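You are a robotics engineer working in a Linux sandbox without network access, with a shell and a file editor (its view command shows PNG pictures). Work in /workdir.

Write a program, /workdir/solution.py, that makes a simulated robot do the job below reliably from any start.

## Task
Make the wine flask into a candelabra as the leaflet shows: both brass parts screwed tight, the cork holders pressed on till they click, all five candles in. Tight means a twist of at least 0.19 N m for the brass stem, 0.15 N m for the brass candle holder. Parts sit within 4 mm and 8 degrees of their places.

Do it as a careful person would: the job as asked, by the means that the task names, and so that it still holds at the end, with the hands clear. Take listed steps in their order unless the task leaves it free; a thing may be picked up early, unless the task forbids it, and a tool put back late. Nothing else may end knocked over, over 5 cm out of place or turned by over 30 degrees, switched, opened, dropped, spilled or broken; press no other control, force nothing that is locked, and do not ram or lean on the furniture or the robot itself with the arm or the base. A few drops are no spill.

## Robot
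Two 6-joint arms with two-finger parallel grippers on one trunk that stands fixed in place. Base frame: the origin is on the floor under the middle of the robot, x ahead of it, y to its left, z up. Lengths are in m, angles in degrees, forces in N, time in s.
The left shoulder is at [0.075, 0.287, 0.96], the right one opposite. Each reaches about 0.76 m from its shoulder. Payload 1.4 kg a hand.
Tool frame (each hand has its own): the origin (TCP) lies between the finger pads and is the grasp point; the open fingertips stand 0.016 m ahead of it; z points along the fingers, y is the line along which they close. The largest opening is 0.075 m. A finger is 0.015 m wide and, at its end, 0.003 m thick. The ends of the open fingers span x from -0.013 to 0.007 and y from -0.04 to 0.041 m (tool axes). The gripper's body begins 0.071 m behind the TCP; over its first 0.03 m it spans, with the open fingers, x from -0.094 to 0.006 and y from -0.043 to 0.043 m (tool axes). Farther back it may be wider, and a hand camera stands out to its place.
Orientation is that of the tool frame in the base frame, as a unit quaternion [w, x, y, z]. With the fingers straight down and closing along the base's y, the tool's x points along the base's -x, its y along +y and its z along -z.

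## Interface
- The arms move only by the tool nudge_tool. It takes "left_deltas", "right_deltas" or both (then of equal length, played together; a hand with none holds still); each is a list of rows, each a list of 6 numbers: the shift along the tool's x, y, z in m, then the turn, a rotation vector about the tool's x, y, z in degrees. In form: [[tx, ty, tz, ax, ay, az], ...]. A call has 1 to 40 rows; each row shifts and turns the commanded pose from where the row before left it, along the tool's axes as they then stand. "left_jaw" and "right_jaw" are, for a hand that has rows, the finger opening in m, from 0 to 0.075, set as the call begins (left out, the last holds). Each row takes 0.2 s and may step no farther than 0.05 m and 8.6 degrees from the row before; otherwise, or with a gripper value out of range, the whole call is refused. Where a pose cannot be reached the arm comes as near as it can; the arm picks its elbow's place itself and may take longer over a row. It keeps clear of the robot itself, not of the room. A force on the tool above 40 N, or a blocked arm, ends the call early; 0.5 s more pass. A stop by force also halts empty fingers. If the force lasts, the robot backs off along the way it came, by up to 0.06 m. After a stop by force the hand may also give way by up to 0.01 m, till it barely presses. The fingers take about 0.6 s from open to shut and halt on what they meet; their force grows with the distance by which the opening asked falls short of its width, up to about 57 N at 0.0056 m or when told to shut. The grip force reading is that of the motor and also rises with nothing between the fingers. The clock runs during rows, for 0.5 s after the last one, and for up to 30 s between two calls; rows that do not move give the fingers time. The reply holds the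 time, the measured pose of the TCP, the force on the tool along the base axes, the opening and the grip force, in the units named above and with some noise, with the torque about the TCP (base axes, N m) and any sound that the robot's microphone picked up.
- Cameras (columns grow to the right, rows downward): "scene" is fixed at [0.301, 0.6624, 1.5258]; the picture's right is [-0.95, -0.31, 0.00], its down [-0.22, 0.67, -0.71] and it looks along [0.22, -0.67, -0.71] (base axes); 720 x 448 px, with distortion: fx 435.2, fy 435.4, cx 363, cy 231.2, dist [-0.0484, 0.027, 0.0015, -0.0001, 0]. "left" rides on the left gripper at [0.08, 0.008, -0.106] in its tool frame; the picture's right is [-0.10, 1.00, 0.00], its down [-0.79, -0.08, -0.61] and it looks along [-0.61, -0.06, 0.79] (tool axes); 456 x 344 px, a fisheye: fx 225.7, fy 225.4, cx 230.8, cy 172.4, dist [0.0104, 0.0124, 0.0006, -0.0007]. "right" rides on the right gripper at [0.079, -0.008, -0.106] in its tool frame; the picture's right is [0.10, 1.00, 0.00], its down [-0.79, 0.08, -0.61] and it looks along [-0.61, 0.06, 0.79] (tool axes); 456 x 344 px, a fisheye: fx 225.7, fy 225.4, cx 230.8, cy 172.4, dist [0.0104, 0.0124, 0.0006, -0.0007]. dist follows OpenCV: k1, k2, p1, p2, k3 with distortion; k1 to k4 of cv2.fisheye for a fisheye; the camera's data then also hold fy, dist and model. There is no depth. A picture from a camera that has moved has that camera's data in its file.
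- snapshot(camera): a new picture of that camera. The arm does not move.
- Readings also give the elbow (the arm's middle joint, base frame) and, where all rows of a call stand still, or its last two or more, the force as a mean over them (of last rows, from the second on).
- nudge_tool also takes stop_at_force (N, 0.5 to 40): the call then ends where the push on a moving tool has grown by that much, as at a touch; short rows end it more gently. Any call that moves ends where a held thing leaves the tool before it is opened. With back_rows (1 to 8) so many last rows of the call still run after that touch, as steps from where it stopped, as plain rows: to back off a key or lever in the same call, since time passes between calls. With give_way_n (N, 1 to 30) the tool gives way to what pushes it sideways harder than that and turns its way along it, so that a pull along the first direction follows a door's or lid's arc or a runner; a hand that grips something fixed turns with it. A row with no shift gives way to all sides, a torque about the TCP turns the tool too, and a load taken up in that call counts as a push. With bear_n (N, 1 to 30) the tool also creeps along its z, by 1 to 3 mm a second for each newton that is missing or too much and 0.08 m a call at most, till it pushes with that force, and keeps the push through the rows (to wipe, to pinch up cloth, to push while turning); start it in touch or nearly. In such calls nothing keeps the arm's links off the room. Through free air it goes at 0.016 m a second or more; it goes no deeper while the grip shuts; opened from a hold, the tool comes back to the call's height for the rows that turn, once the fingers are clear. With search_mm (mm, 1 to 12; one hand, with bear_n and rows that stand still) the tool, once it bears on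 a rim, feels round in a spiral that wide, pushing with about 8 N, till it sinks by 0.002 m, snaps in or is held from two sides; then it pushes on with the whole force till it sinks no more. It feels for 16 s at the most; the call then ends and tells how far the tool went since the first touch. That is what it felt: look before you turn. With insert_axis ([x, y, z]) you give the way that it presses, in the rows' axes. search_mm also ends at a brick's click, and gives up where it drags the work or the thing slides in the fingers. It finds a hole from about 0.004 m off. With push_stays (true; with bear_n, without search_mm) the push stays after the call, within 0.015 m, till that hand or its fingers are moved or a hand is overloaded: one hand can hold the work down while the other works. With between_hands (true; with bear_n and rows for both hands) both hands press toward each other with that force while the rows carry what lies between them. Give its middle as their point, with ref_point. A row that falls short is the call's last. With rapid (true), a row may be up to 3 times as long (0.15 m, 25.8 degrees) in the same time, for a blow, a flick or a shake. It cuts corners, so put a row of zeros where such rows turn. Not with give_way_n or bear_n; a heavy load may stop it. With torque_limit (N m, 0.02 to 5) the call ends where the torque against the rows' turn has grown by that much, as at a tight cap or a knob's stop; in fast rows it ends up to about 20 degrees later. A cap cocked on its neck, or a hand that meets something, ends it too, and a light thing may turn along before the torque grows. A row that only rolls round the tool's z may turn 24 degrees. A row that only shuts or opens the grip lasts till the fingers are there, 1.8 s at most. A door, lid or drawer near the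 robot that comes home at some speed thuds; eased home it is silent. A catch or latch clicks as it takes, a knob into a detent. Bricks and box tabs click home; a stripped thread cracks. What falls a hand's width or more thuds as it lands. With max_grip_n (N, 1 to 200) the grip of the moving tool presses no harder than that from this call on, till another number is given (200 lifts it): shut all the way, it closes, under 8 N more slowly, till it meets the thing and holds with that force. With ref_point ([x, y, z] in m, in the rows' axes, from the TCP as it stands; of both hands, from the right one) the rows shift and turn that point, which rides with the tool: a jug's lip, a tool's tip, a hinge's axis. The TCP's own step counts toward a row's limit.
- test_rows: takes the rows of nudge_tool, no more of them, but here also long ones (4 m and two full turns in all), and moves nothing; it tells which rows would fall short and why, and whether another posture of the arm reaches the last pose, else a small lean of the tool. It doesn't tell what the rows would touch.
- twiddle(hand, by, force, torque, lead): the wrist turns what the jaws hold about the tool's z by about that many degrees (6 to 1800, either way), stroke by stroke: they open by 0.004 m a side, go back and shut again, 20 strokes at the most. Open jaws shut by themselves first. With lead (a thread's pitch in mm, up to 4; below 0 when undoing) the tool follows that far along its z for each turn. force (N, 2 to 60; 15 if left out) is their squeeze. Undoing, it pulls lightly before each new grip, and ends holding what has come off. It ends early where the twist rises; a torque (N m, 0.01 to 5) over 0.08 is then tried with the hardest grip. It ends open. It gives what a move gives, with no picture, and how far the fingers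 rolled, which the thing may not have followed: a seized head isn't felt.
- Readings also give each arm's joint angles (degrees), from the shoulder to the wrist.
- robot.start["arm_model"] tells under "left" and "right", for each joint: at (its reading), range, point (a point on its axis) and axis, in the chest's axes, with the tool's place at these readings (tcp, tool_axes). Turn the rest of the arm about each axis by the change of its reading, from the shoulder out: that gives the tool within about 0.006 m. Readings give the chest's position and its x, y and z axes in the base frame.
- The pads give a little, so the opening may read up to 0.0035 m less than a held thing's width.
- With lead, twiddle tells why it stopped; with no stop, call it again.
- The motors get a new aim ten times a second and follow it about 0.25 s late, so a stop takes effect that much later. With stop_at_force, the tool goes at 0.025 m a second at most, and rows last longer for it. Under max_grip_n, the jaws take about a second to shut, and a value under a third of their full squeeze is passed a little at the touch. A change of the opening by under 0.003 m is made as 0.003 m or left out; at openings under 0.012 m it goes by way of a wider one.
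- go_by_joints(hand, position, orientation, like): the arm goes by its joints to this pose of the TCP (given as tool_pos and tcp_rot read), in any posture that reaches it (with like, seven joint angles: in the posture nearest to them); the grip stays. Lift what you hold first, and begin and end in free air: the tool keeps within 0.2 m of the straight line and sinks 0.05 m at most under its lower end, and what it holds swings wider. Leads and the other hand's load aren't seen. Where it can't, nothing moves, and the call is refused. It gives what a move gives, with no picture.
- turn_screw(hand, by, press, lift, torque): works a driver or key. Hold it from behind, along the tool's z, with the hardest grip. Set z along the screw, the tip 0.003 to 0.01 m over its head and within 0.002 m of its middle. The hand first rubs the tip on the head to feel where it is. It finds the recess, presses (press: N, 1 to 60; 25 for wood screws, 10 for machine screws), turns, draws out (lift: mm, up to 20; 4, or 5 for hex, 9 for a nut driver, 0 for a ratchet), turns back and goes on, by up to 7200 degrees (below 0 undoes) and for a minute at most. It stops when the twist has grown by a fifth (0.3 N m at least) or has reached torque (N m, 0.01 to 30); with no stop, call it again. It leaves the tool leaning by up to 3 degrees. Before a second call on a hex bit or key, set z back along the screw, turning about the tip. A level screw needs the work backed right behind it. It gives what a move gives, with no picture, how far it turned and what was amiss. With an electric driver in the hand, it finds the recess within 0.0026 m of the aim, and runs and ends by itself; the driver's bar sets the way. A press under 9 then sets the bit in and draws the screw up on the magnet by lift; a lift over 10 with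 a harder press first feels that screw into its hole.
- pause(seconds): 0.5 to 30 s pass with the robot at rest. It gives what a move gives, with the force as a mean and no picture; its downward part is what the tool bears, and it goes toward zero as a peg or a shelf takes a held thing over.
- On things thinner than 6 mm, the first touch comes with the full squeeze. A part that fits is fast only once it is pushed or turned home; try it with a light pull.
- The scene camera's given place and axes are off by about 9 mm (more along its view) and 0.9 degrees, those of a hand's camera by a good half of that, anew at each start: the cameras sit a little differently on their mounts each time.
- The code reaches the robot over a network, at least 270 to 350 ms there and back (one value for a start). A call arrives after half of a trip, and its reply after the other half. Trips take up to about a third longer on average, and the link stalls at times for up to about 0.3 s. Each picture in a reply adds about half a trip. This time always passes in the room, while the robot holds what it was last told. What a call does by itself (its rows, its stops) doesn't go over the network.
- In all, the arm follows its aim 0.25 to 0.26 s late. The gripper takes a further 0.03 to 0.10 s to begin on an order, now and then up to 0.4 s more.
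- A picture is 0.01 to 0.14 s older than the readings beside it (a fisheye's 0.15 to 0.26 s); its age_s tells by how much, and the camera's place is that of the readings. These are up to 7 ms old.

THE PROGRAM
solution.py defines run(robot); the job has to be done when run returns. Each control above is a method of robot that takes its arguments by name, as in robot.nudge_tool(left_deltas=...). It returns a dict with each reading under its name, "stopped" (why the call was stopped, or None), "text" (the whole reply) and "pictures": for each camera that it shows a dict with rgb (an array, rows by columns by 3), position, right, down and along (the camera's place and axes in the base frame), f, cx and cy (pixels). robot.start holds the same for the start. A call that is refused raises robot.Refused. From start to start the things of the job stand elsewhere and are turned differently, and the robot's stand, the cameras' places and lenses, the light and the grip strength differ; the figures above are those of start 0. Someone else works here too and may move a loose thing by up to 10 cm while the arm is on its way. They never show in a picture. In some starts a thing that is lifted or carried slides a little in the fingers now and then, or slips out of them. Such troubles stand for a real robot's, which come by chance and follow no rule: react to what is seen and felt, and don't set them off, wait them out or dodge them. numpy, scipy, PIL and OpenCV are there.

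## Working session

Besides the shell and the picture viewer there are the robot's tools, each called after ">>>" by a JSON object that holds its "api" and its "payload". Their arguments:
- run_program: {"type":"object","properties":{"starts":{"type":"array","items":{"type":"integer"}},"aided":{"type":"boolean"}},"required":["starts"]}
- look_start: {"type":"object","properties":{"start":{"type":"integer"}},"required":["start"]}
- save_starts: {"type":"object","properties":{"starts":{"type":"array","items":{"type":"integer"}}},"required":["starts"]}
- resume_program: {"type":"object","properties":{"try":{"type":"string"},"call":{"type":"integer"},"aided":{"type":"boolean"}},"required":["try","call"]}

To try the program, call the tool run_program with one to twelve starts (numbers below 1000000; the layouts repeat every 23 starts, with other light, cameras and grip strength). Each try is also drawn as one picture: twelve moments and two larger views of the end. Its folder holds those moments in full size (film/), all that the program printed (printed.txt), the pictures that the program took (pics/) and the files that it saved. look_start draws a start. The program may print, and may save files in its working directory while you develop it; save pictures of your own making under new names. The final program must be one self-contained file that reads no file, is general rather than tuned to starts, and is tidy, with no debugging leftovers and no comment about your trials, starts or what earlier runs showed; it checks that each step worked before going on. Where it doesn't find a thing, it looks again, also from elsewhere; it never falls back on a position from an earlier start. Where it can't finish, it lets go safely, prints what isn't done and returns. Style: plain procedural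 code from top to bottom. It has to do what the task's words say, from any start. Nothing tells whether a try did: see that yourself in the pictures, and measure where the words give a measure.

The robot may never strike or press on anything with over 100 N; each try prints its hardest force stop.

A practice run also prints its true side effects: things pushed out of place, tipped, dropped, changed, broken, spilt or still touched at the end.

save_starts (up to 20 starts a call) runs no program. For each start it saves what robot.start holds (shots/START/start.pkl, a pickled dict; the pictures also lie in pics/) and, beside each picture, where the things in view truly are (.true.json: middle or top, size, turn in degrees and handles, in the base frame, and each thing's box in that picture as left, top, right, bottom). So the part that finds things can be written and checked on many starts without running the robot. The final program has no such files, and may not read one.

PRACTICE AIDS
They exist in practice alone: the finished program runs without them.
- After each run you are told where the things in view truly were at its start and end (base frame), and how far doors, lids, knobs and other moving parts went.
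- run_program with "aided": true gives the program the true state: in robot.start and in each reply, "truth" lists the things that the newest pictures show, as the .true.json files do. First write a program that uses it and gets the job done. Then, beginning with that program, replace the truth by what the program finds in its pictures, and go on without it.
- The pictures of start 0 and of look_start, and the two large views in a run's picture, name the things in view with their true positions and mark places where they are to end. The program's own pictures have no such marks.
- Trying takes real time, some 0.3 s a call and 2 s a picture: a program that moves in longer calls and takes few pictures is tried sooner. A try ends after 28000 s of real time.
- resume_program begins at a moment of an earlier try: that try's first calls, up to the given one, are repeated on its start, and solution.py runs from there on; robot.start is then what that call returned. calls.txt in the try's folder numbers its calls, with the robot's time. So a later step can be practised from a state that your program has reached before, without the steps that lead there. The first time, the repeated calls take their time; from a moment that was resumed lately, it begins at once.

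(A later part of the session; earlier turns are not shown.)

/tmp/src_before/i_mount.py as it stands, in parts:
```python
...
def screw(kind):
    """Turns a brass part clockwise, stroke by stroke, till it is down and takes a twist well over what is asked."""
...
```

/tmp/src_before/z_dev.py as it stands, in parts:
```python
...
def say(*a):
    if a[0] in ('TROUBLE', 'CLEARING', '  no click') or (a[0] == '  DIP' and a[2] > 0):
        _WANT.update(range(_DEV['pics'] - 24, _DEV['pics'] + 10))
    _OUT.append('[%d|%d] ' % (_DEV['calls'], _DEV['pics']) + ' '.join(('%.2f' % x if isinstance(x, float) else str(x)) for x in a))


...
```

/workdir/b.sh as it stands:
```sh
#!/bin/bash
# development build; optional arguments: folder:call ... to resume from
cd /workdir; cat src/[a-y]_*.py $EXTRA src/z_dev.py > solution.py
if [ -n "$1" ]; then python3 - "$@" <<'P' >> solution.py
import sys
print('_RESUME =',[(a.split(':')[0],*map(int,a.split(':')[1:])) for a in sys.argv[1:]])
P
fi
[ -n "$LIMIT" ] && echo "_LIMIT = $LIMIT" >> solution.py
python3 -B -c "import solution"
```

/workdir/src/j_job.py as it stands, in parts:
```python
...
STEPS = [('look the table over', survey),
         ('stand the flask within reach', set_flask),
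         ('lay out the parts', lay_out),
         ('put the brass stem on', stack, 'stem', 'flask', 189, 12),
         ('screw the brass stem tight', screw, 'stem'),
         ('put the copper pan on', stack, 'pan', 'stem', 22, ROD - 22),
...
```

>>> {"api": "run_program", "payload": {"starts": [219,220,221,222,223,224,225,226,227,228,229,230]}}

```text
start 219: the program ran to its end; ended at 2604 s after 1348 calls; force stops 0; side effects: none; picture: runs/048_start219/film.png
truly, at the start (base frame, m): copper drip pan middle [0.487, 0.065, 0.745], turned -72.0 degrees; wooden bead middle [0.28, 0.0, 0.752], turned 122.0 degrees; dark arm middle [0.553, 0.263, 0.753], turned -101.0 degrees; pale arm middle [0.495, 0.297, 0.753], turned -89.0 degrees; tin drip dish middle [0.435, 0.193, 0.744], turned 6.0 degrees; red candle middle [0.469, -0.314, 0.787], turned -83.0 degrees; tin drip dish middle [0.285, 0.093, 0.744], turned 166.0 degrees; red candle middle [0.474, -0.35, 0.787], turned -83.0 degrees; tin drip dish middle [0.316, 0.349, 0.744], turned -92.0 degrees; red candle middle [0.478, -0.386, 0.787], turned -83.0 degrees; tin drip dish middle [0.631, -0.062, 0.744], turned -46.0 degrees; red candle middle [0.483, -0.421, 0.787], turned -83.0 degrees; tin drip dish middle [0.341, 0.218, 0.744], turned 161.0 degrees; white candle middle [0.487, -0.457, 0.787], turned -83.0 degrees; brass stem middle [0.388, 0.096, 0.758], turned 21.0 degrees; brass candle holder middle [0.392, -0.169, 0.754], turned -14.0 degrees
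truly, at the end (base frame, m): copper drip pan middle [0.385, -0.012, 0.951], turned -62.0 degrees; wooden bead middle [0.385, -0.012, 0.982], turned 154.0 degrees; dark arm middle [0.385, -0.012, 0.969], turned 91.0 degrees; pale arm middle [0.385, -0.012, 0.969], turned 1.0 degrees; tin drip dish middle [0.385, -0.013, 0.999], turned -29.0 degrees; red candle middle [0.471, -0.01, 1.03], turned -38.0 degrees; tin drip dish middle [0.387, -0.097, 0.975], turned 99.0 degrees; red candle middle [0.383, 0.073, 1.03], turned -9.0 degrees; tin drip dish middle [0.3, -0.014, 0.975], turned 146.0 degrees; red candle middle [0.387, -0.097, 1.03], turned -30.0 degrees; tin drip dish middle [0.471, -0.011, 0.975], turned -71.0 degrees; red candle middle [0.303, -0.012, 1.03], turned 0.0 degrees; tin drip dish middle [0.383, 0.073, 0.975], turned 153.0 degrees; white candle middle [0.385, -0.012, 1.054], turned -30.0 degrees; brass stem middle [0.385, -0.012, 0.965], turned -109.0 degrees; brass candle holder middle [0.385, -0.012, 1.011], turned -22.0 degrees
The candelabra is complete.

start 220: the program ran to its end; ended at 2586 s after 1322 calls; force stops 0; side effects: none; picture: runs/048_start220/film.png
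truly, at the start (base frame, m): copper drip pan middle [0.541, 0.063, 0.745], turned 90.0 degrees; dark arm middle [0.622, 0.127, 0.753], turned 74.0 degrees; pale arm middle [0.524, 0.25, 0.753], turned -94.0 degrees; tin drip dish middle [0.336, 0.168, 0.744], turned 78.0 degrees; red candle middle [0.495, -0.295, 0.787], turned -82.0 degrees; tin drip dish middle [0.264, 0.189, 0.744], turned 20.0 degrees; red candle middle [0.5, -0.33, 0.787], turned -82.0 degrees; tin drip dish middle [0.466, 0.275, 0.744], turned 96.0 degrees; red candle middle [0.505, -0.366, 0.787], turned -82.0 degrees; tin drip dish middle [0.353, 0.395, 0.744], turned 76.0 degrees; red candle middle [0.509, -0.402, 0.787], turned -82.0 degrees; tin drip dish middle [0.392, 0.28, 0.744], turned -8.0 degrees; white candle middle [0.514, -0.438, 0.787], turned -82.0 degrees; brass stem middle [0.343, -0.022, 0.758], turned 26.0 degrees; brass candle holder middle [0.321, -0.127, 0.754], turned 57.0 degrees; cork candle holder middle [0.273, 0.111, 0.754], turned -71.0 degrees
truly, at the end (base frame, m): copper drip pan middle [0.427, 0.03, 0.951], turned 85.0 degrees; wooden bead middle [0.427, 0.03, 0.982], turned -56.0 degrees; dark arm middle [0.427, 0.03, 0.969], turned 59.0 degrees; pale arm middle [0.427, 0.03, 0.969], turned -31.0 degrees; tin drip dish middle [0.383, -0.042, 0.975], turned 56.0 degrees; red candle middle [0.472, 0.103, 1.03], turned -24.0 degrees; tin drip dish middle [0.355, 0.074, 0.975], turned 66.0 degrees; red candle middle [0.5, -0.014, 1.03], turned -34.0 degrees; tin drip dish middle [0.426, 0.031, 0.999], turned 23.0 degrees; red candle middle [0.355, 0.075, 1.03], turned 10.0 degrees; tin drip dish middle [0.471, 0.104, 0.975], turned 1.0 degrees; red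 candle middle [0.384, -0.042, 1.03], turned -15.0 degrees; tin drip dish middle [0.5, -0.014, 0.975], turned -44.0 degrees; white candle middle [0.426, 0.031, 1.054], turned -29.0 degrees; brass stem middle [0.427, 0.031, 0.965], turned -40.0 degrees; brass candle holder middle [0.427, 0.031, 1.011], turned -15.0 degrees
Trouble: the dark arm was not caught
The candelabra is complete.

start 221: the program ran to its end; ended at 2714 s after 1376 calls; force stops 0; side effects: none; picture: runs/048_start221/film.png
truly, at the start (base frame, m): copper drip pan middle [0.632, -0.083, 0.745], turned -14.0 degrees; wooden bead middle [0.334, -0.199, 0.752], turned 165.0 degrees; dark arm middle [0.582, 0.216, 0.753], turned -96.0 degrees; pale arm middle [0.465, 0.056, 0.753], turned 4.0 degrees; tin drip dish middle [0.503, 0.182, 0.744], turned -164.0 degrees; red candle middle [0.534, -0.256, 0.787], turned -84.0 degrees; tin drip dish middle [0.416, 0.224, 0.744], turned -163.0 degrees; red candle middle [0.538, -0.292, 0.787], turned -84.0 degrees; tin drip dish middle [0.325, -0.028, 0.744], turned -123.0 degrees; red candle middle [0.541, -0.328, 0.787], turned -84.0 degrees; tin drip dish middle [0.426, 0.118, 0.744], turned 155.0 degrees; red candle middle [0.545, -0.363, 0.787], turned -84.0 degrees; tin drip dish middle [0.424, 0.343, 0.744], turned 60.0 degrees; white candle middle [0.549, -0.399, 0.787], turned -84.0 degrees; brass stem middle [0.645, 0.011, 0.758], turned 25.0 degrees; brass candle holder middle [0.688, -0.233, 0.754], turned 51.0 degrees
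truly, at the end (base frame, m): copper drip pan middle [0.396, -0.002, 0.951], turned -6.0 degrees; wooden bead middle [0.396, -0.003, 0.982], turned 143.0 degrees; dark arm middle [0.397, -0.003, 0.969], turned -106.0 degrees; pale arm middle [0.397, -0.002, 0.969], turned -17.0 degrees; tin drip dish middle [0.396, -0.003, 0.999], turned 151.0 degrees; red candle middle [0.421, 0.079, 1.03], turned -34.0 degrees; tin drip dish middle [0.421, 0.078, 0.975], turned 169.0 degrees; red candle middle [0.479, -0.027, 1.03], turned -49.0 degrees; tin drip dish middle [0.373, -0.084, 0.975], turned -136.0 degrees; red candle middle [0.316, 0.023, 1.03], turned -14.0 degrees; tin drip dish middle [0.316, 0.022, 0.975], turned 148.0 degrees; red candle middle [0.374, -0.084, 1.03], turned -24.0 degrees; tin drip dish middle [0.478, -0.027, 0.975], turned 15.0 degrees; white candle middle [0.397, -0.002, 1.054], turned -29.0 degrees; brass stem middle [0.397, -0.002, 0.965], turned -98.0 degrees; brass candle holder middle [0.397, -0.002, 1.011], turned 89.0 degrees
Trouble: the brass stem is not where it was put
The candelabra is complete.

start 222: the program ran to its end; ended at 2855 s after 1389 calls; force stops 0; side effects: none; picture: runs/048_start222/film.png
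truly, at the start (base frame, m): copper drip pan middle [0.618, -0.311, 0.745], turned 119.0 degrees; wooden bead middle [0.466, 0.036, 0.752], turned -139.0 degrees; dark arm middle [0.398, 0.183, 0.753], turned -98.0 degrees; pale arm middle [0.542, 0.164, 0.753], turned -104.0 degrees; tin drip dish middle [0.328, -0.181, 0.744], turned -2.0 degrees; red candle middle [0.398, -0.376, 0.787], turned -82.0 degrees; tin drip dish middle [0.567, -0.017, 0.744], turned 34.0 degrees; red candle middle [0.403, -0.412, 0.787], turned -82.0 degrees; tin drip dish middle [0.312, 0.278, 0.744], turned -61.0 degrees; red candle middle [0.408, -0.447, 0.787], turned -82.0 degrees; tin drip dish middle [0.494, 0.315, 0.744], turned 122.0 degrees; red candle middle [0.414, -0.483, 0.787], turned -82.0 degrees; tin drip dish middle [0.28, 0.161, 0.744], turned 25.0 degrees; white candle middle [0.419, -0.519, 0.787], turned -82.0 degrees; brass stem middle [0.645, -0.113, 0.758], turned 45.0 degrees; brass candle holder middle [0.32, -0.475, 0.754], turned -56.0 degrees
truly, at the end (base frame, m): copper drip pan middle [0.424, 0.018, 0.951], turned 167.0 degrees; wooden bead middle [0.423, 0.018, 0.982], turned -160.0 degrees; dark arm middle [0.424, 0.018, 0.969], turned -108.0 degrees; pale arm middle [0.424, 0.018, 0.969], turned -18.0 degrees; tin drip dish middle [0.397, -0.062, 0.975], turned -17.0 degrees; red candle middle [0.451, 0.099, 1.03], turned 1.0 degrees; tin drip dish middle [0.505, -0.009, 0.975], turned 68.0 degrees; red candle middle [0.505, -0.008, 1.03], turned -9.0 degrees; tin drip dish middle [0.451, 0.099, 0.975], turned -55.0 degrees; red candle middle [0.346, 0.044, 1.03], turned 20.0 degrees; tin drip dish middle [0.424, 0.018, 0.999], turned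 56.0 degrees; red candle middle [0.4, -0.065, 1.03], turned 5.0 degrees; tin drip dish middle [0.344, 0.044, 0.975], turned 59.0 degrees; white candle middle [0.424, 0.019, 1.054], turned -25.0 degrees; brass stem middle [0.424, 0.019, 0.965], turned 14.0 degrees; brass candle holder middle [0.424, 0.019, 1.011], turned 34.0 degrees
Trouble: the copper pan is not where it was
The candelabra is complete.

start 223: the program ran to its end; ended at 2733 s after 1397 calls; force stops 0; side effects: none; picture: runs/048_start223/film.png
truly, at the start (base frame, m): copper drip pan middle [0.341, 0.177, 0.745], turned -166.0 degrees; wooden bead middle [0.363, 0.086, 0.752], turned 124.0 degrees; dark arm middle [0.555, 0.27, 0.753], turned -87.0 degrees; pale arm middle [0.499, 0.301, 0.753], turned 90.0 degrees; tin drip dish middle [0.308, 0.019, 0.744], turned 87.0 degrees; red candle middle [0.426, -0.235, 0.787], turned -86.0 degrees; tin drip dish middle [0.32, 0.32, 0.744], turned 20.0 degrees; red candle middle [0.428, -0.271, 0.787], turned -86.0 degrees; tin drip dish middle [0.496, 0.135, 0.744], turned 137.0 degrees; red candle middle [0.431, -0.307, 0.787], turned -86.0 degrees; tin drip dish middle [0.321, -0.092, 0.744], turned 175.0 degrees; red candle middle [0.434, -0.343, 0.787], turned -86.0 degrees; tin drip dish middle [0.43, 0.273, 0.744], turned -65.0 degrees; white candle middle [0.436, -0.378, 0.787], turned -86.0 degrees; brass stem middle [0.643, -0.158, 0.758], turned -121.0 degrees; brass candle holder middle [0.636, -0.254, 0.754], turned -173.0 degrees
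truly, at the end (base frame, m): copper drip pan middle [0.394, -0.004, 0.951], turned 159.0 degrees; wooden bead middle [0.394, -0.004, 0.982], turned 107.0 degrees; dark arm middle [0.394, -0.003, 0.969], turned -105.0 degrees; pale arm middle [0.394, -0.004, 0.969], turned 164.0 degrees; tin drip dish middle [0.416, 0.078, 0.975], turned 103.0 degrees; red candle middle [0.373, -0.085, 1.03], turned -58.0 degrees; tin drip dish middle [0.312, 0.019, 0.975], turned -80.0 degrees; red candle middle [0.477, -0.026, 1.03], turned -49.0 degrees; tin drip dish middle [0.476, -0.027, 0.975], turned 130.0 degrees; red candle middle [0.416, 0.079, 1.03], turned -34.0 degrees; tin drip dish middle [0.373, -0.086, 0.975], turned -178.0 degrees; red candle middle [0.312, 0.019, 1.03], turned -8.0 degrees; tin drip dish middle [0.394, -0.004, 0.999], turned -122.0 degrees; white candle middle [0.395, -0.004, 1.054], turned -28.0 degrees; brass stem middle [0.395, -0.004, 0.965], turned 78.0 degrees; brass candle holder middle [0.395, -0.004, 1.011], turned -163.0 degrees
Trouble: the left arm was stopped: stopped in row 12 (left hand): the held thing left the tool; the commanded pose is now the measured one
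The candelabra is complete.

start 224: the program ran to its end; ended at 2657 s after 1347 calls; force stops 0; side effects: none; picture: runs/048_start224/film.png
truly, at the start (base frame, m): copper drip pan middle [0.602, -0.051, 0.745], turned 85.0 degrees; wooden bead middle [0.578, 0.084, 0.752], turned -174.0 degrees; dark arm middle [0.59, 0.285, 0.753], turned -86.0 degrees; pale arm middle [0.429, 0.285, 0.753], turned -5.0 degrees; tin drip dish middle [0.487, 0.097, 0.744], turned 135.0 degrees; red candle middle [0.372, -0.362, 0.787], turned -60.0 degrees; tin drip dish middle [0.36, 0.09, 0.744], turned 104.0 degrees; red candle middle [0.39, -0.393, 0.787], turned -60.0 degrees; tin drip dish middle [0.499, 0.188, 0.744], turned -59.0 degrees; red candle middle [0.408, -0.424, 0.787], turned -60.0 degrees; tin drip dish middle [0.291, 0.199, 0.744], turned 81.0 degrees; red candle middle [0.426, -0.455, 0.787], turned -60.0 degrees; tin drip dish middle [0.39, -0.046, 0.744], turned 166.0 degrees; white candle middle [0.444, -0.486, 0.787], turned -60.0 degrees; brass stem middle [0.293, -0.13, 0.758], turned 106.0 degrees; brass candle holder middle [0.61, -0.145, 0.754], turned -82.0 degrees
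truly, at the end (base frame, m): copper drip pan middle [0.38, -0.007, 0.951], turned 121.0 degrees; wooden bead middle [0.38, -0.007, 0.982], turned 140.0 degrees; dark arm middle [0.38, -0.007, 0.969], turned -111.0 degrees; pale arm middle [0.38, -0.007, 0.969], turned -22.0 degrees; tin drip dish middle [0.41, 0.073, 0.975], turned 132.0 degrees; red candle middle [0.411, 0.073, 1.03], turned 22.0 degrees; tin drip dish middle [0.459, -0.039, 0.975], turned 107.0 degrees; red candle middle [0.46, -0.038, 1.03], turned 12.0 degrees; tin drip dish middle [0.38, -0.007, 0.999], turned -119.0 degrees; red candle middle [0.303, 0.025, 1.03], turned 41.0 degrees; tin drip dish middle [0.301, 0.024, 0.975], turned 98.0 degrees; red candle middle [0.351, -0.086, 1.03], turned 16.0 degrees; tin drip dish middle [0.35, -0.087, 0.975], turned 178.0 degrees; white candle middle [0.38, -0.007, 1.054], turned 51.0 degrees; brass stem middle [0.38, -0.007, 0.965], turned 35.0 degrees; brass candle holder middle [0.38, -0.007, 1.011], turned -98.0 degrees
The candelabra is complete.

start 225: the program ran to its end; ended at 3004 s after 1486 calls; force stops 0; side effects: none; picture: runs/048_start225/film.png
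truly, at the start (base frame, m): copper drip pan middle [0.65, 0.015, 0.745], turned 1.0 degrees; wooden bead middle [0.447, 0.184, 0.752], turned -23.0 degrees; dark arm middle [0.63, 0.215, 0.753], turned 92.0 degrees; pale arm middle [0.528, 0.209, 0.753], turned -79.0 degrees; tin drip dish middle [0.376, 0.165, 0.744], turned 106.0 degrees; red candle middle [0.561, -0.454, 0.787], turned -126.0 degrees; tin drip dish middle [0.368, 0.328, 0.744], turned 6.0 degrees; red candle middle [0.54, -0.483, 0.787], turned -126.0 degrees; tin drip dish middle [0.443, 0.295, 0.744], turned -2.0 degrees; red candle middle [0.519, -0.512, 0.787], turned -126.0 degrees; tin drip dish middle [0.553, 0.028, 0.744], turned -123.0 degrees; red candle middle [0.498, -0.541, 0.787], turned -126.0 degrees; tin drip dish middle [0.361, 0.259, 0.744], turned -25.0 degrees; white candle middle [0.477, -0.57, 0.787], turned -126.0 degrees; brass stem middle [0.419, 0.059, 0.758], turned -166.0 degrees; brass candle holder middle [0.412, -0.076, 0.754], turned 83.0 degrees
truly, at the end (base frame, m): copper drip pan middle [0.398, -0.033, 0.951], turned 35.0 degrees; wooden bead middle [0.398, -0.033, 0.982], turned -60.0 degrees; dark arm middle [0.398, -0.032, 0.969], turned 89.0 degrees; pale arm middle [0.398, -0.032, 0.969], turned -1.0 degrees; tin drip dish middle [0.483, -0.034, 0.975], turned 108.0 degrees; red candle middle [0.484, -0.033, 1.03], turned -51.0 degrees; tin drip dish middle [0.396, -0.117, 0.975], turned -104.0 degrees; red candle middle [0.4, 0.053, 1.03], turned -30.0 degrees; tin drip dish middle [0.398, -0.033, 0.999], turned -54.0 degrees; red candle middle [0.398, -0.116, 1.03], turned -55.0 degrees; tin drip dish middle [0.399, 0.053, 0.975], turned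 -123.0 degrees; red candle middle [0.314, -0.03, 1.03], turned -30.0 degrees; tin drip dish middle [0.313, -0.031, 0.975], turned -69.0 degrees; white candle middle [0.398, -0.033, 1.054], turned -46.0 degrees; brass stem middle [0.398, -0.033, 0.965], turned -21.0 degrees; brass candle holder middle [0.398, -0.033, 1.011], turned 75.0 degrees
Trouble: the right arm was stopped: stopped in row 11 (right hand): the held thing left the tool; the commanded pose is now the measured one
Trouble: the brass stem cannot be got at
Trouble: the brass stem is not where it was put
Trouble: the copper pan is not where it was
The candelabra is complete.

start 226: the program ran to its end; ended at 2753 s after 1376 calls; force stops 0; side effects: none; picture: runs/048_start226/film.png
truly, at the start (base frame, m): copper drip pan middle [0.3, -0.146, 0.745], turned 47.0 degrees; wooden bead middle [0.276, 0.337, 0.752], turned -172.0 degrees; dark arm middle [0.555, 0.273, 0.753], turned -90.0 degrees; pale arm middle [0.384, 0.163, 0.753], turned -87.0 degrees; tin drip dish middle [0.328, -0.037, 0.744], turned -48.0 degrees; red candle middle [0.641, -0.172, 0.787], turned -99.0 degrees; tin drip dish middle [0.346, 0.336, 0.744], turned -120.0 degrees; red candle middle [0.636, -0.207, 0.787], turned -99.0 degrees; tin drip dish middle [0.324, 0.153, 0.744], turned -158.0 degrees; red candle middle [0.63, -0.243, 0.787], turned -99.0 degrees; tin drip dish middle [0.303, 0.075, 0.744], turned 175.0 degrees; red candle middle [0.625, -0.279, 0.787], turned -99.0 degrees; tin drip dish middle [0.497, 0.124, 0.744], turned -3.0 degrees; white candle middle [0.619, -0.314, 0.787], turned -99.0 degrees; brass stem middle [0.43, -0.17, 0.758], turned 153.0 degrees; brass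 candle holder middle [0.544, -0.156, 0.754], turned 113.0 degrees
truly, at the end (base frame, m): copper drip pan middle [0.388, -0.015, 0.951], turned 11.0 degrees; wooden bead middle [0.388, -0.015, 0.982], turned 47.0 degrees; dark arm middle [0.388, -0.016, 0.969], turned -106.0 degrees; pale arm middle [0.388, -0.016, 0.969], turned -16.0 degrees; tin drip dish middle [0.469, -0.039, 0.975], turned -58.0 degrees; red candle middle [0.365, -0.097, 1.03], turned -69.0 degrees; tin drip dish middle [0.365, -0.097, 0.975], turned 117.0 degrees; red candle middle [0.307, 0.008, 1.03], turned -46.0 degrees; tin drip dish middle [0.306, 0.007, 0.975], turned -160.0 degrees; red candle middle [0.47, -0.039, 1.03], turned -71.0 degrees; tin drip dish middle [0.388, -0.016, 0.999], turned 147.0 degrees; red candle middle [0.411, 0.067, 1.03], turned -35.0 degrees; tin drip dish middle [0.411, 0.067, 0.975], turned -30.0 degrees; white candle middle [0.388, -0.015, 1.054], turned -50.0 degrees; brass stem middle [0.388, -0.015, 0.965], turned 79.0 degrees; brass candle holder middle [0.388, -0.015, 1.011], turned 113.0 degrees
Trouble: the drip dish is not where it was
The candelabra is complete.

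start 227: the program ran to its end; ended at 3022 s after 1482 calls; force stops 0; side effects: none; picture: runs/048_start227/film.png
truly, at the start (base frame, m): copper drip pan middle [0.537, 0.115, 0.745], turned -91.0 degrees; wooden bead middle [0.472, 0.12, 0.752], turned 52.0 degrees; dark arm middle [0.604, 0.377, 0.753], turned 65.0 degrees; pale arm middle [0.49, 0.294, 0.753], turned 76.0 degrees; tin drip dish middle [0.354, 0.051, 0.744], turned -78.0 degrees; red candle middle [0.491, -0.211, 0.787], turned -121.0 degrees; tin drip dish middle [0.621, 0.062, 0.744], turned -94.0 degrees; red candle middle [0.472, -0.242, 0.787], turned -121.0 degrees; tin drip dish middle [0.352, 0.151, 0.744], turned 176.0 degrees; red candle middle [0.454, -0.273, 0.787], turned -121.0 degrees; tin drip dish middle [0.359, 0.317, 0.744], turned -159.0 degrees; red candle middle [0.435, -0.303, 0.787], turned -121.0 degrees; tin drip dish middle [0.461, 0.473, 0.744], turned -35.0 degrees; white candle middle [0.417, -0.334, 0.787], turned -121.0 degrees; brass stem middle [0.265, 0.011, 0.758], turned -172.0 degrees; brass candle holder middle [0.344, -0.142, 0.754], turned 8.0 degrees
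truly, at the end (base frame, m): copper drip pan middle [0.404, -0.007, 0.951], turned -146.0 degrees; wooden bead middle [0.404, -0.007, 0.982], turned 29.0 degrees; dark arm middle [0.404, -0.007, 0.969], turned -106.0 degrees; pale arm middle [0.405, -0.007, 0.969], turned -16.0 degrees; tin drip dish middle [0.404, -0.007, 0.999], turned -115.0 degrees; red candle middle [0.381, -0.089, 1.03], turned -94.0 degrees; tin drip dish middle [0.486, -0.032, 0.975], turned -105.0 degrees; red candle middle [0.324, 0.017, 1.03], turned -74.0 degrees; tin drip dish middle [0.381, -0.089, 0.975], turned 151.0 degrees; red candle middle [0.486, -0.031, 1.03], turned -89.0 degrees; tin drip dish middle [0.323, 0.016, 0.975], turned 111.0 degrees; red candle middle [0.428, 0.074, 1.03], turned -45.0 degrees; tin drip dish middle [0.427, 0.074, 0.975], turned -119.0 degrees; white candle middle [0.404, -0.007, 1.054], turned -59.0 degrees; brass stem middle [0.404, -0.007, 0.965], turned 56.0 degrees; brass candle holder middle [0.404, -0.007, 1.011], turned -27.0 degrees
Trouble: the brass stem is not where it was
Trouble: the copper pan is not where it was
The candelabra is complete.

start 228: the program ran to its end; ended at 5062 s after 2417 calls; force stops 0; side effects: none; picture: runs/048_start228/film.png
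truly, at the start (base frame, m): copper drip pan middle [0.666, -0.136, 0.745], turned -97.0 degrees; wooden bead middle [0.462, 0.032, 0.752], turned -147.0 degrees; dark arm middle [0.563, 0.158, 0.753], turned -86.0 degrees; pale arm middle [0.484, 0.373, 0.753], turned -159.0 degrees; tin drip dish middle [0.395, 0.124, 0.744], turned -65.0 degrees; red candle middle [0.558, -0.368, 0.787], turned -71.0 degrees; tin drip dish middle [0.305, 0.071, 0.744], turned -163.0 degrees; red candle middle [0.57, -0.402, 0.787], turned -71.0 degrees; tin drip dish middle [0.303, 0.197, 0.744], turned 156.0 degrees; red candle middle [0.582, -0.436, 0.787], turned -71.0 degrees; tin drip dish middle [0.331, -0.003, 0.744], turned 65.0 degrees; red candle middle [0.594, -0.47, 0.787], turned -71.0 degrees; tin drip dish middle [0.443, 0.256, 0.744], turned 75.0 degrees; white candle middle [0.606, -0.504, 0.787], turned -71.0 degrees; brass stem middle [0.321, 0.351, 0.758], turned -139.0 degrees; brass candle holder middle [0.58, -0.303, 0.754], turned 127.0 degrees
truly, at the end (base frame, m): copper drip pan middle [0.391, -0.005, 0.951], turned -66.0 degrees; wooden bead middle [0.391, -0.005, 0.982], turned -83.0 degrees; dark arm middle [0.391, -0.005, 0.969], turned -106.0 degrees; pale arm middle [0.391, -0.005, 0.969], turned 164.0 degrees; tin drip dish middle [0.395, 0.124, 0.744], turned -65.0 degrees; red candle middle [0.558, -0.368, 0.787], turned -71.0 degrees; tin drip dish middle [0.418, -0.442, 0.744], turned 72.0 degrees; red candle middle [0.57, -0.402, 0.787], turned -71.0 degrees; tin drip dish middle [0.303, 0.197, 0.744], turned 156.0 degrees; red candle middle [0.582, -0.436, 0.787], turned -71.0 degrees; tin drip dish middle [0.507, -0.512, 0.744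], turned -29.0 degrees; red candle middle [0.594, -0.47, 0.787], turned -71.0 degrees; tin drip dish middle [0.391, -0.005, 0.998], turned -66.0 degrees; white candle middle [0.606, -0.504, 0.787], turned -71.0 degrees; brass stem middle [0.39, -0.006, 0.965], turned -119.0 degrees; brass candle holder middle [0.391, -0.006, 1.011], turned -24.0 degrees
Trouble: the right arm was stopped: stopped in row 6 (right hand): the held thing left the tool; the commanded pose is now the measured one
Trouble: the brass holder does not get tight
Trouble: the brass holder does not get tight
Trouble: the brass holder does not get tight
Trouble: the brass holder does not get tight
Trouble: the brass holder does not get tight
Trouble: the brass holder does not get tight
Trouble: the brass holder does not get tight
Not done: screw the brass holder tight, see where the pegs are, put a drip dish on a peg, press a cork holder onto a peg, put a candle in, look the candelabra over

start 229: the program ran to its end; ended at 3052 s after 1588 calls; force stops 0; side effects: none; picture: runs/048_start229/film.png
truly, at the start (base frame, m): copper drip pan middle [0.556, -0.042, 0.745], turned -105.0 degrees; wooden bead middle [0.386, 0.045, 0.752], turned -132.0 degrees; dark arm middle [0.524, 0.265, 0.753], turned 68.0 degrees; pale arm middle [0.438, 0.136, 0.753], turned -95.0 degrees; tin drip dish middle [0.411, 0.37, 0.744], turned -97.0 degrees; red candle middle [0.436, -0.212, 0.787], turned -90.0 degrees; tin drip dish middle [0.227, -0.045, 0.744], turned -147.0 degrees; red candle middle [0.436, -0.248, 0.787], turned -90.0 degrees; tin drip dish middle [0.328, 0.34, 0.744], turned -141.0 degrees; red candle middle [0.436, -0.284, 0.787], turned -90.0 degrees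; tin drip dish middle [0.25, 0.107, 0.744], turned 170.0 degrees; red candle middle [0.436, -0.32, 0.787], turned -90.0 degrees; tin drip dish middle [0.236, 0.188, 0.744], turned 79.0 degrees; white candle middle [0.437, -0.356, 0.787], turned -90.0 degrees; brass stem middle [0.333, 0.217, 0.758], turned 170.0 degrees; brass candle holder middle [0.225, -0.206, 0.754], turned 176.0 degrees
truly, at the end (base frame, m): copper drip pan middle [0.402, -0.012, 0.951], turned -108.0 degrees; wooden bead middle [0.401, -0.012, 0.982], turned -133.0 degrees; dark arm middle [0.401, -0.012, 0.969], turned -98.0 degrees; pale arm middle [0.401, -0.012, 0.969], turned 172.0 degrees; tin drip dish middle [0.401, -0.013, 0.999], turned -163.0 degrees; red candle middle [0.391, -0.096, 1.03], turned -69.0 degrees; tin drip dish middle [0.485, -0.023, 0.975], turned -72.0 degrees; red candle middle [0.317, 0.0, 1.03], turned -39.0 degrees; tin drip dish middle [0.39, -0.096, 0.975], turned 86.0 degrees; red candle middle [0.486, -0.023, 1.03], turned -54.0 degrees; tin drip dish middle [0.413, 0.073, 0.975], turned 91.0 degrees; red candle middle [0.413, 0.072, 1.03], turned -35.0 degrees; tin drip dish middle [0.317, 0.0, 0.975], turned 82.0 degrees; white candle middle [0.401, -0.012, 1.054], turned -29.0 degrees; brass stem middle [0.401, -0.012, 0.965], turned -123.0 degrees; brass candle holder middle [0.401, -0.012, 1.011], turned -178.0 degrees
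The candelabra is complete.

start 230: the program ran to its end; ended at 2853 s after 1464 calls; force stops 0; side effects: none; picture: runs/048_start230/film.png
truly, at the start (base frame, m): copper drip pan middle [0.374, -0.107, 0.745], turned -138.0 degrees; wooden bead middle [0.416, 0.035, 0.752], turned 34.0 degrees; dark arm middle [0.676, 0.232, 0.753], turned 75.0 degrees; pale arm middle [0.478, 0.315, 0.753], turned -13.0 degrees; tin drip dish middle [0.434, 0.115, 0.744], turned -112.0 degrees; red candle middle [0.588, -0.328, 0.787], turned -126.0 degrees; tin drip dish middle [0.565, 0.098, 0.744], turned -101.0 degrees; red candle middle [0.567, -0.357, 0.787], turned -126.0 degrees; tin drip dish middle [0.507, -0.015, 0.744], turned 17.0 degrees; red candle middle [0.545, -0.386, 0.787], turned -126.0 degrees; tin drip dish middle [0.522, 0.201, 0.744], turned 104.0 degrees; red candle middle [0.524, -0.415, 0.787], turned -126.0 degrees; tin drip dish middle [0.46, -0.09, 0.744], turned 11.0 degrees; white candle middle [0.503, -0.444, 0.787], turned -126.0 degrees; brass stem middle [0.401, -0.23, 0.758], turned -12.0 degrees; brass candle holder middle [0.571, 0.027, 0.754], turned -132.0 degrees
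truly, at the end (base frame, m): copper drip pan middle [0.371, 0.009, 0.951], turned -139.0 degrees; wooden bead middle [0.371, 0.007, 0.982], turned 14.0 degrees; dark arm middle [0.371, 0.007, 0.969], turned 73.0 degrees; pale arm middle [0.371, 0.007, 0.969], turned -17.0 degrees; tin drip dish middle [0.289, 0.032, 0.975], turned -109.0 degrees; red candle middle [0.29, 0.033, 1.03], turned -51.0 degrees; tin drip dish middle [0.452, -0.017, 0.975], turned -113.0 degrees; red candle middle [0.452, -0.018, 1.03], turned -80.0 degrees; tin drip dish middle [0.346, -0.074, 0.975], turned 35.0 degrees; red candle middle [0.396, 0.088, 1.03], turned -40.0 degrees; tin drip dish middle [0.372, 0.009, 0.999], turned 50.0 degrees; red candle middle [0.347, -0.074, 1.03], turned -64.0 degrees; tin drip dish middle [0.395, 0.089, 0.975], turned 44.0 degrees; white candle middle [0.371, 0.008, 1.054], turned -45.0 degrees; brass stem middle [0.371, 0.008, 0.965], turned 19.0 degrees; brass candle holder middle [0.371, 0.008, 1.011], turned -161.0 degrees
The candelabra is complete.
```

```bash
cd /workdir; ls runs/048_start228; ls runs/048_start228/pics | wc -l; ls runs/048_start228/pics | tail -3; grep -c . runs/048_start228/calls.txt; grep -i "crack\|heard" runs/048_start228/calls.txt | head; sed -n '600,625p' runs/048_start228/calls.txt | cut -c1-220; ls runs/048_start228/film
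```

```text
calls.txt
film
film.png
pics
printed.txt
solution.py
776
982_right.png
991_right.json
991_right.png
2417
600 1227.3 s snapshot
601 1228.2 s snapshot
602 1229.9 s nudge_tool
603 1231.3 s nudge_tool
604 1233.9 s nudge_tool
605 1234.3 s snapshot
606 1235.0 s snapshot
607 1240.8 s nudge_tool
608 1241.8 s go_by_joints
609 1243.1 s nudge_tool
610 1251.7 s nudge_tool
611 1252.8 s go_by_joints
612 1253.1 s snapshot
613 1253.7 s snapshot
614 1256.6 s nudge_tool
615 1257.8 s nudge_tool
616 1259.5 s nudge_tool
617 1260.9 s nudge_tool
618 1263.1 s nudge_tool
619 1265.1 s nudge_tool
620 1267.1 s nudge_tool
621 1269.2 s nudge_tool
622 1270.4 s nudge_tool
623 1271.8 s nudge_tool
624 1277.5 s nudge_tool
625 1277.8 s snapshot
00_0s.png
01_84s.png
02_267s.png
03_518s.png
04_883s.png
05_1214s.png
06_1845s.png
07_2522s.png
08_3106s.png
09_3629s.png
10_4460s.png
11_5062s.png
```

View /workdir/runs/048_start228/film.png

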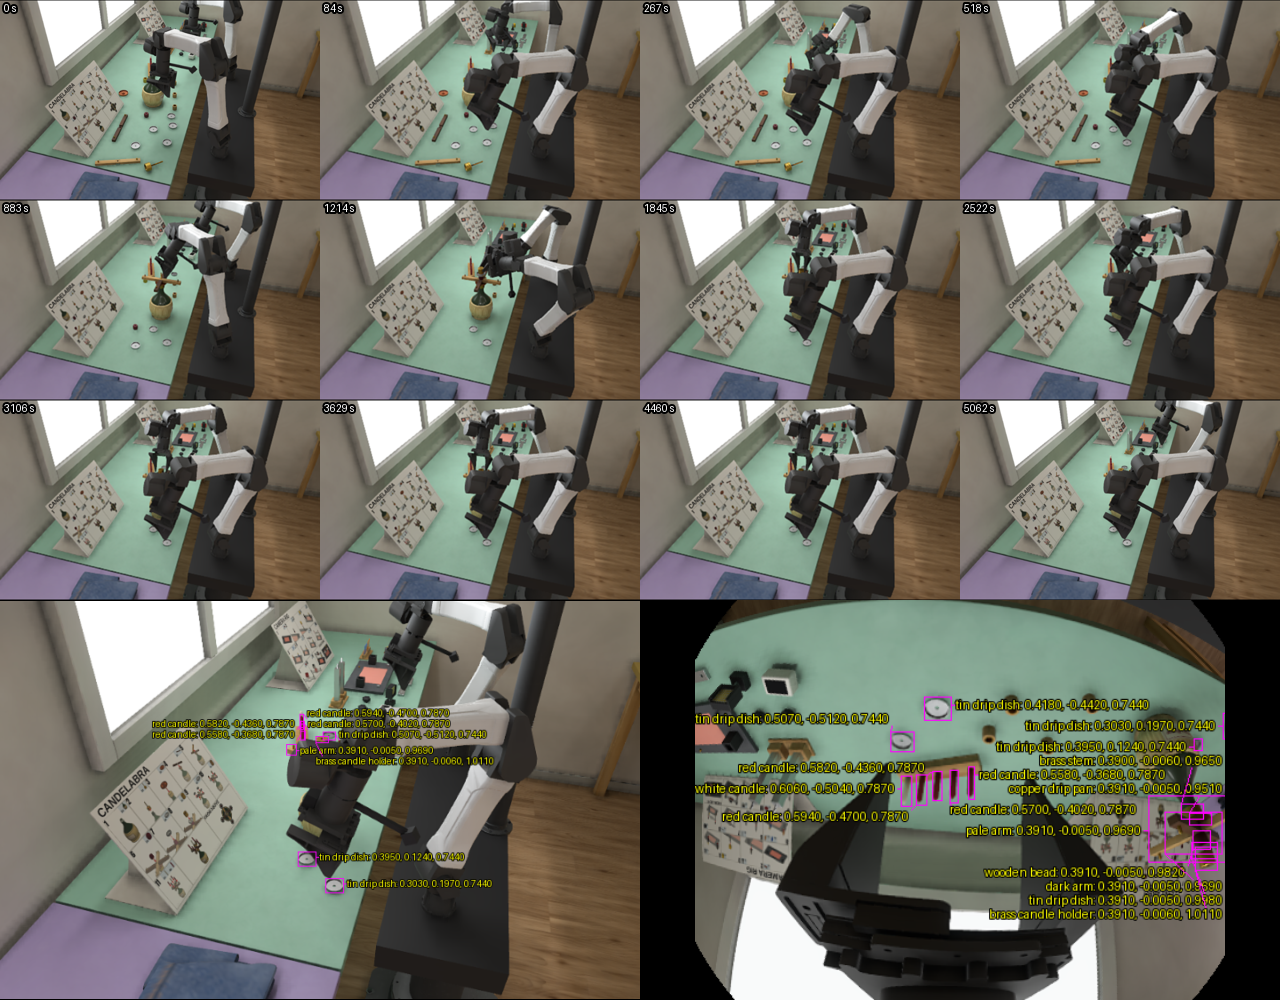

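```bash
cd /workdir && ls runs/048_start228/pics/*.png | sed 's/.*\///' | sort -n | awk -F_ '$1>660 && $1<1100' | tr '\n' ' '; cat > /tmp/a.py <<'E'
import cv2,glob,numpy as np
fs=sorted(glob.glob('runs/048_start228/pics/*_right.png'),key=lambda f:int(f.split('/')[-1].split('_')[0]))
fs=[f for f in fs if 740<int(f.split('/')[-1].split('_')[0])<1000]
ims=[]
for f in fs[:24]:
    im=cv2.imread(f)[40:220,110:350];im=cv2.resize((255*(im/255)**.75).astype(np.uint8),None,fx=1.0,fy=1.0)
    cv2.putText(im,f.split('/')[-1][:-10],(2,12),0,.45,(0,255,255));ims.append(im)
while len(ims)%6: ims.append(0*ims[0])
cv2.imwrite('v/a.png',np.vstack([np.hstack(ims[i:i+6]) for i in range(0,len(ims),6)]))
E
./py /tmp/a.py
```

```text
661_left.png 662_right.png 668_right.png 669_right.png 681_right.png 693_right.png 702_right.png 712_right.png 723_right.png 732_right.png 742_right.png 751_right.png 761_right.png 770_right.png 779_right.png 788_right.png 798_right.png 807_right.png 816_right.png 825_right.png 835_right.png 845_right.png 854_right.png 863_right.png 873_right.png 882_right.png 892_right.png 901_right.png 920_right.png 924_right.png 930_right.png 931_right.png 942_right.png 952_right.png 963_right.png 973_right.png 982_right.png 991_right.png 1000_right.png 1011_right.png 1020_right.png 1029_right.png 1038_right.png 1047_right.png 1057_right.png 1066_right.png 1076_right.png 1085_right.png 1094_right.png 
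```

View /workdir/v/a.png

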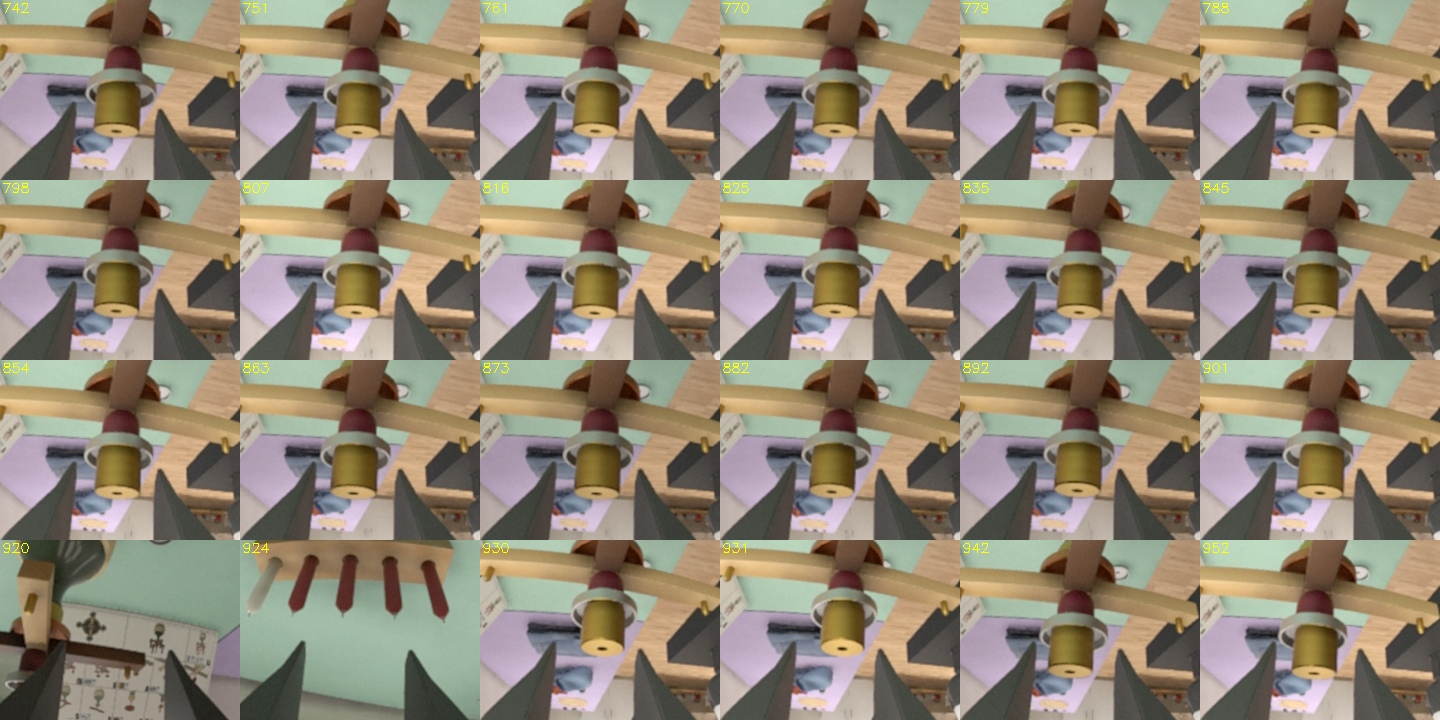

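```bash
cd /workdir && for d in runs/046_start2{07,08,09,10,11,12,13,14,15,16,17,18}; do grep "stroke" $d/say.txt | tail -2 | sed 's/.*stroke//' | cut -d']' -f1 | tr '\n' ' '; echo; done
```

```text
 [0.25 0.31 0.36 0.36  [0.18 0.29 0.66 
 [0.27 0.23 0.3  0.23  [0.3  0.34 0.43 0.75 
 [0.39 0.33 0.33 0.09  [0.26 0.47 0.63 0.7  
 [0.33 0.33 0.26 0.23  [0.31 0.65 
 [0.19 0.25 0.43 0.54  [0.65 
 [0.34 0.35 0.39 0.2   [0.57 0.92 
 [0.2  0.22 0.12 0.04  [0.16 0.45 0.67 
 [0.14 0.28 0.24 0.12  [0.5  0.65 
 [0.21 0.26 0.25 0.3   [0.37 0.22 0.63 
 [0.35 0.35 0.36 0.49  [0.77 
 [0.3  0.17 0.26 0.23  [0.36 0.51 0.65 
 [0.28 0.24 0.15 0.25  [0.42 0.36 0.42 0.77 
```

```bash
cd /workdir && cat > exp/upto.py <<'E'


def screw_once(kind):
    try:
        screw(kind)
    except RuntimeError as trouble:
        say('TROUBLE', trouble)


STEPS[11:] = [('screw once', screw_once, 'holder')]
E
EXTRA=exp/upto.py LIMIT=5000 ./b.sh
```

```text
(no output)
```

>>> {"api": "run_program", "payload": {"starts": [228], "aided": true}}

```text
start 228: the program ran to its end; ended at 1389 s after 688 calls; force stops 0; side effects: none; picture: runs/049_start228/film.png
truly, at the start (base frame, m): copper drip pan middle [0.666, -0.136, 0.745], turned -97.0 degrees; wooden bead middle [0.462, 0.032, 0.752], turned -147.0 degrees; dark arm middle [0.563, 0.158, 0.753], turned -86.0 degrees; pale arm middle [0.484, 0.373, 0.753], turned -159.0 degrees; tin drip dish middle [0.395, 0.124, 0.744], turned -65.0 degrees; red candle middle [0.558, -0.368, 0.787], turned -71.0 degrees; tin drip dish middle [0.305, 0.071, 0.744], turned -163.0 degrees; red candle middle [0.57, -0.402, 0.787], turned -71.0 degrees; tin drip dish middle [0.303, 0.197, 0.744], turned 156.0 degrees; red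 candle middle [0.582, -0.436, 0.787], turned -71.0 degrees; tin drip dish middle [0.331, -0.003, 0.744], turned 65.0 degrees; red candle middle [0.594, -0.47, 0.787], turned -71.0 degrees; tin drip dish middle [0.443, 0.256, 0.744], turned 75.0 degrees; white candle middle [0.606, -0.504, 0.787], turned -71.0 degrees; brass stem middle [0.321, 0.351, 0.758], turned -139.0 degrees; brass candle holder middle [0.58, -0.303, 0.754], turned 127.0 degrees
truly, at the end (base frame, m): copper drip pan middle [0.376, 0.003, 0.951], turned -83.0 degrees; wooden bead middle [0.376, 0.002, 0.982], turned -125.0 degrees; dark arm middle [0.375, 0.003, 0.969], turned -111.0 degrees; pale arm middle [0.375, 0.003, 0.969], turned 159.0 degrees; tin drip dish middle [0.395, 0.124, 0.744], turned -65.0 degrees; red candle middle [0.558, -0.368, 0.787], turned -71.0 degrees; tin drip dish middle [0.491, -0.494, 0.744], turned 71.0 degrees; red candle middle [0.57, -0.402, 0.787], turned -71.0 degrees; tin drip dish middle [0.303, 0.197, 0.744], turned 156.0 degrees; red candle middle [0.582, -0.436, 0.787], turned -71.0 degrees; tin drip dish middle [0.391, -0.427, 0.744], turned -27.0 degrees; red candle middle [0.594, -0.47, 0.787], turned -71.0 degrees; tin drip dish middle [0.375, 0.003, 0.999], turned 8.0 degrees; white candle middle [0.606, -0.504, 0.787], turned -71.0 degrees; brass stem middle [0.375, 0.003, 0.965], turned -162.0 degrees; brass candle holder middle [0.375, 0.003, 1.011], turned 157.0 degrees
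The candelabra is complete.
calls 688 steps left 0
```

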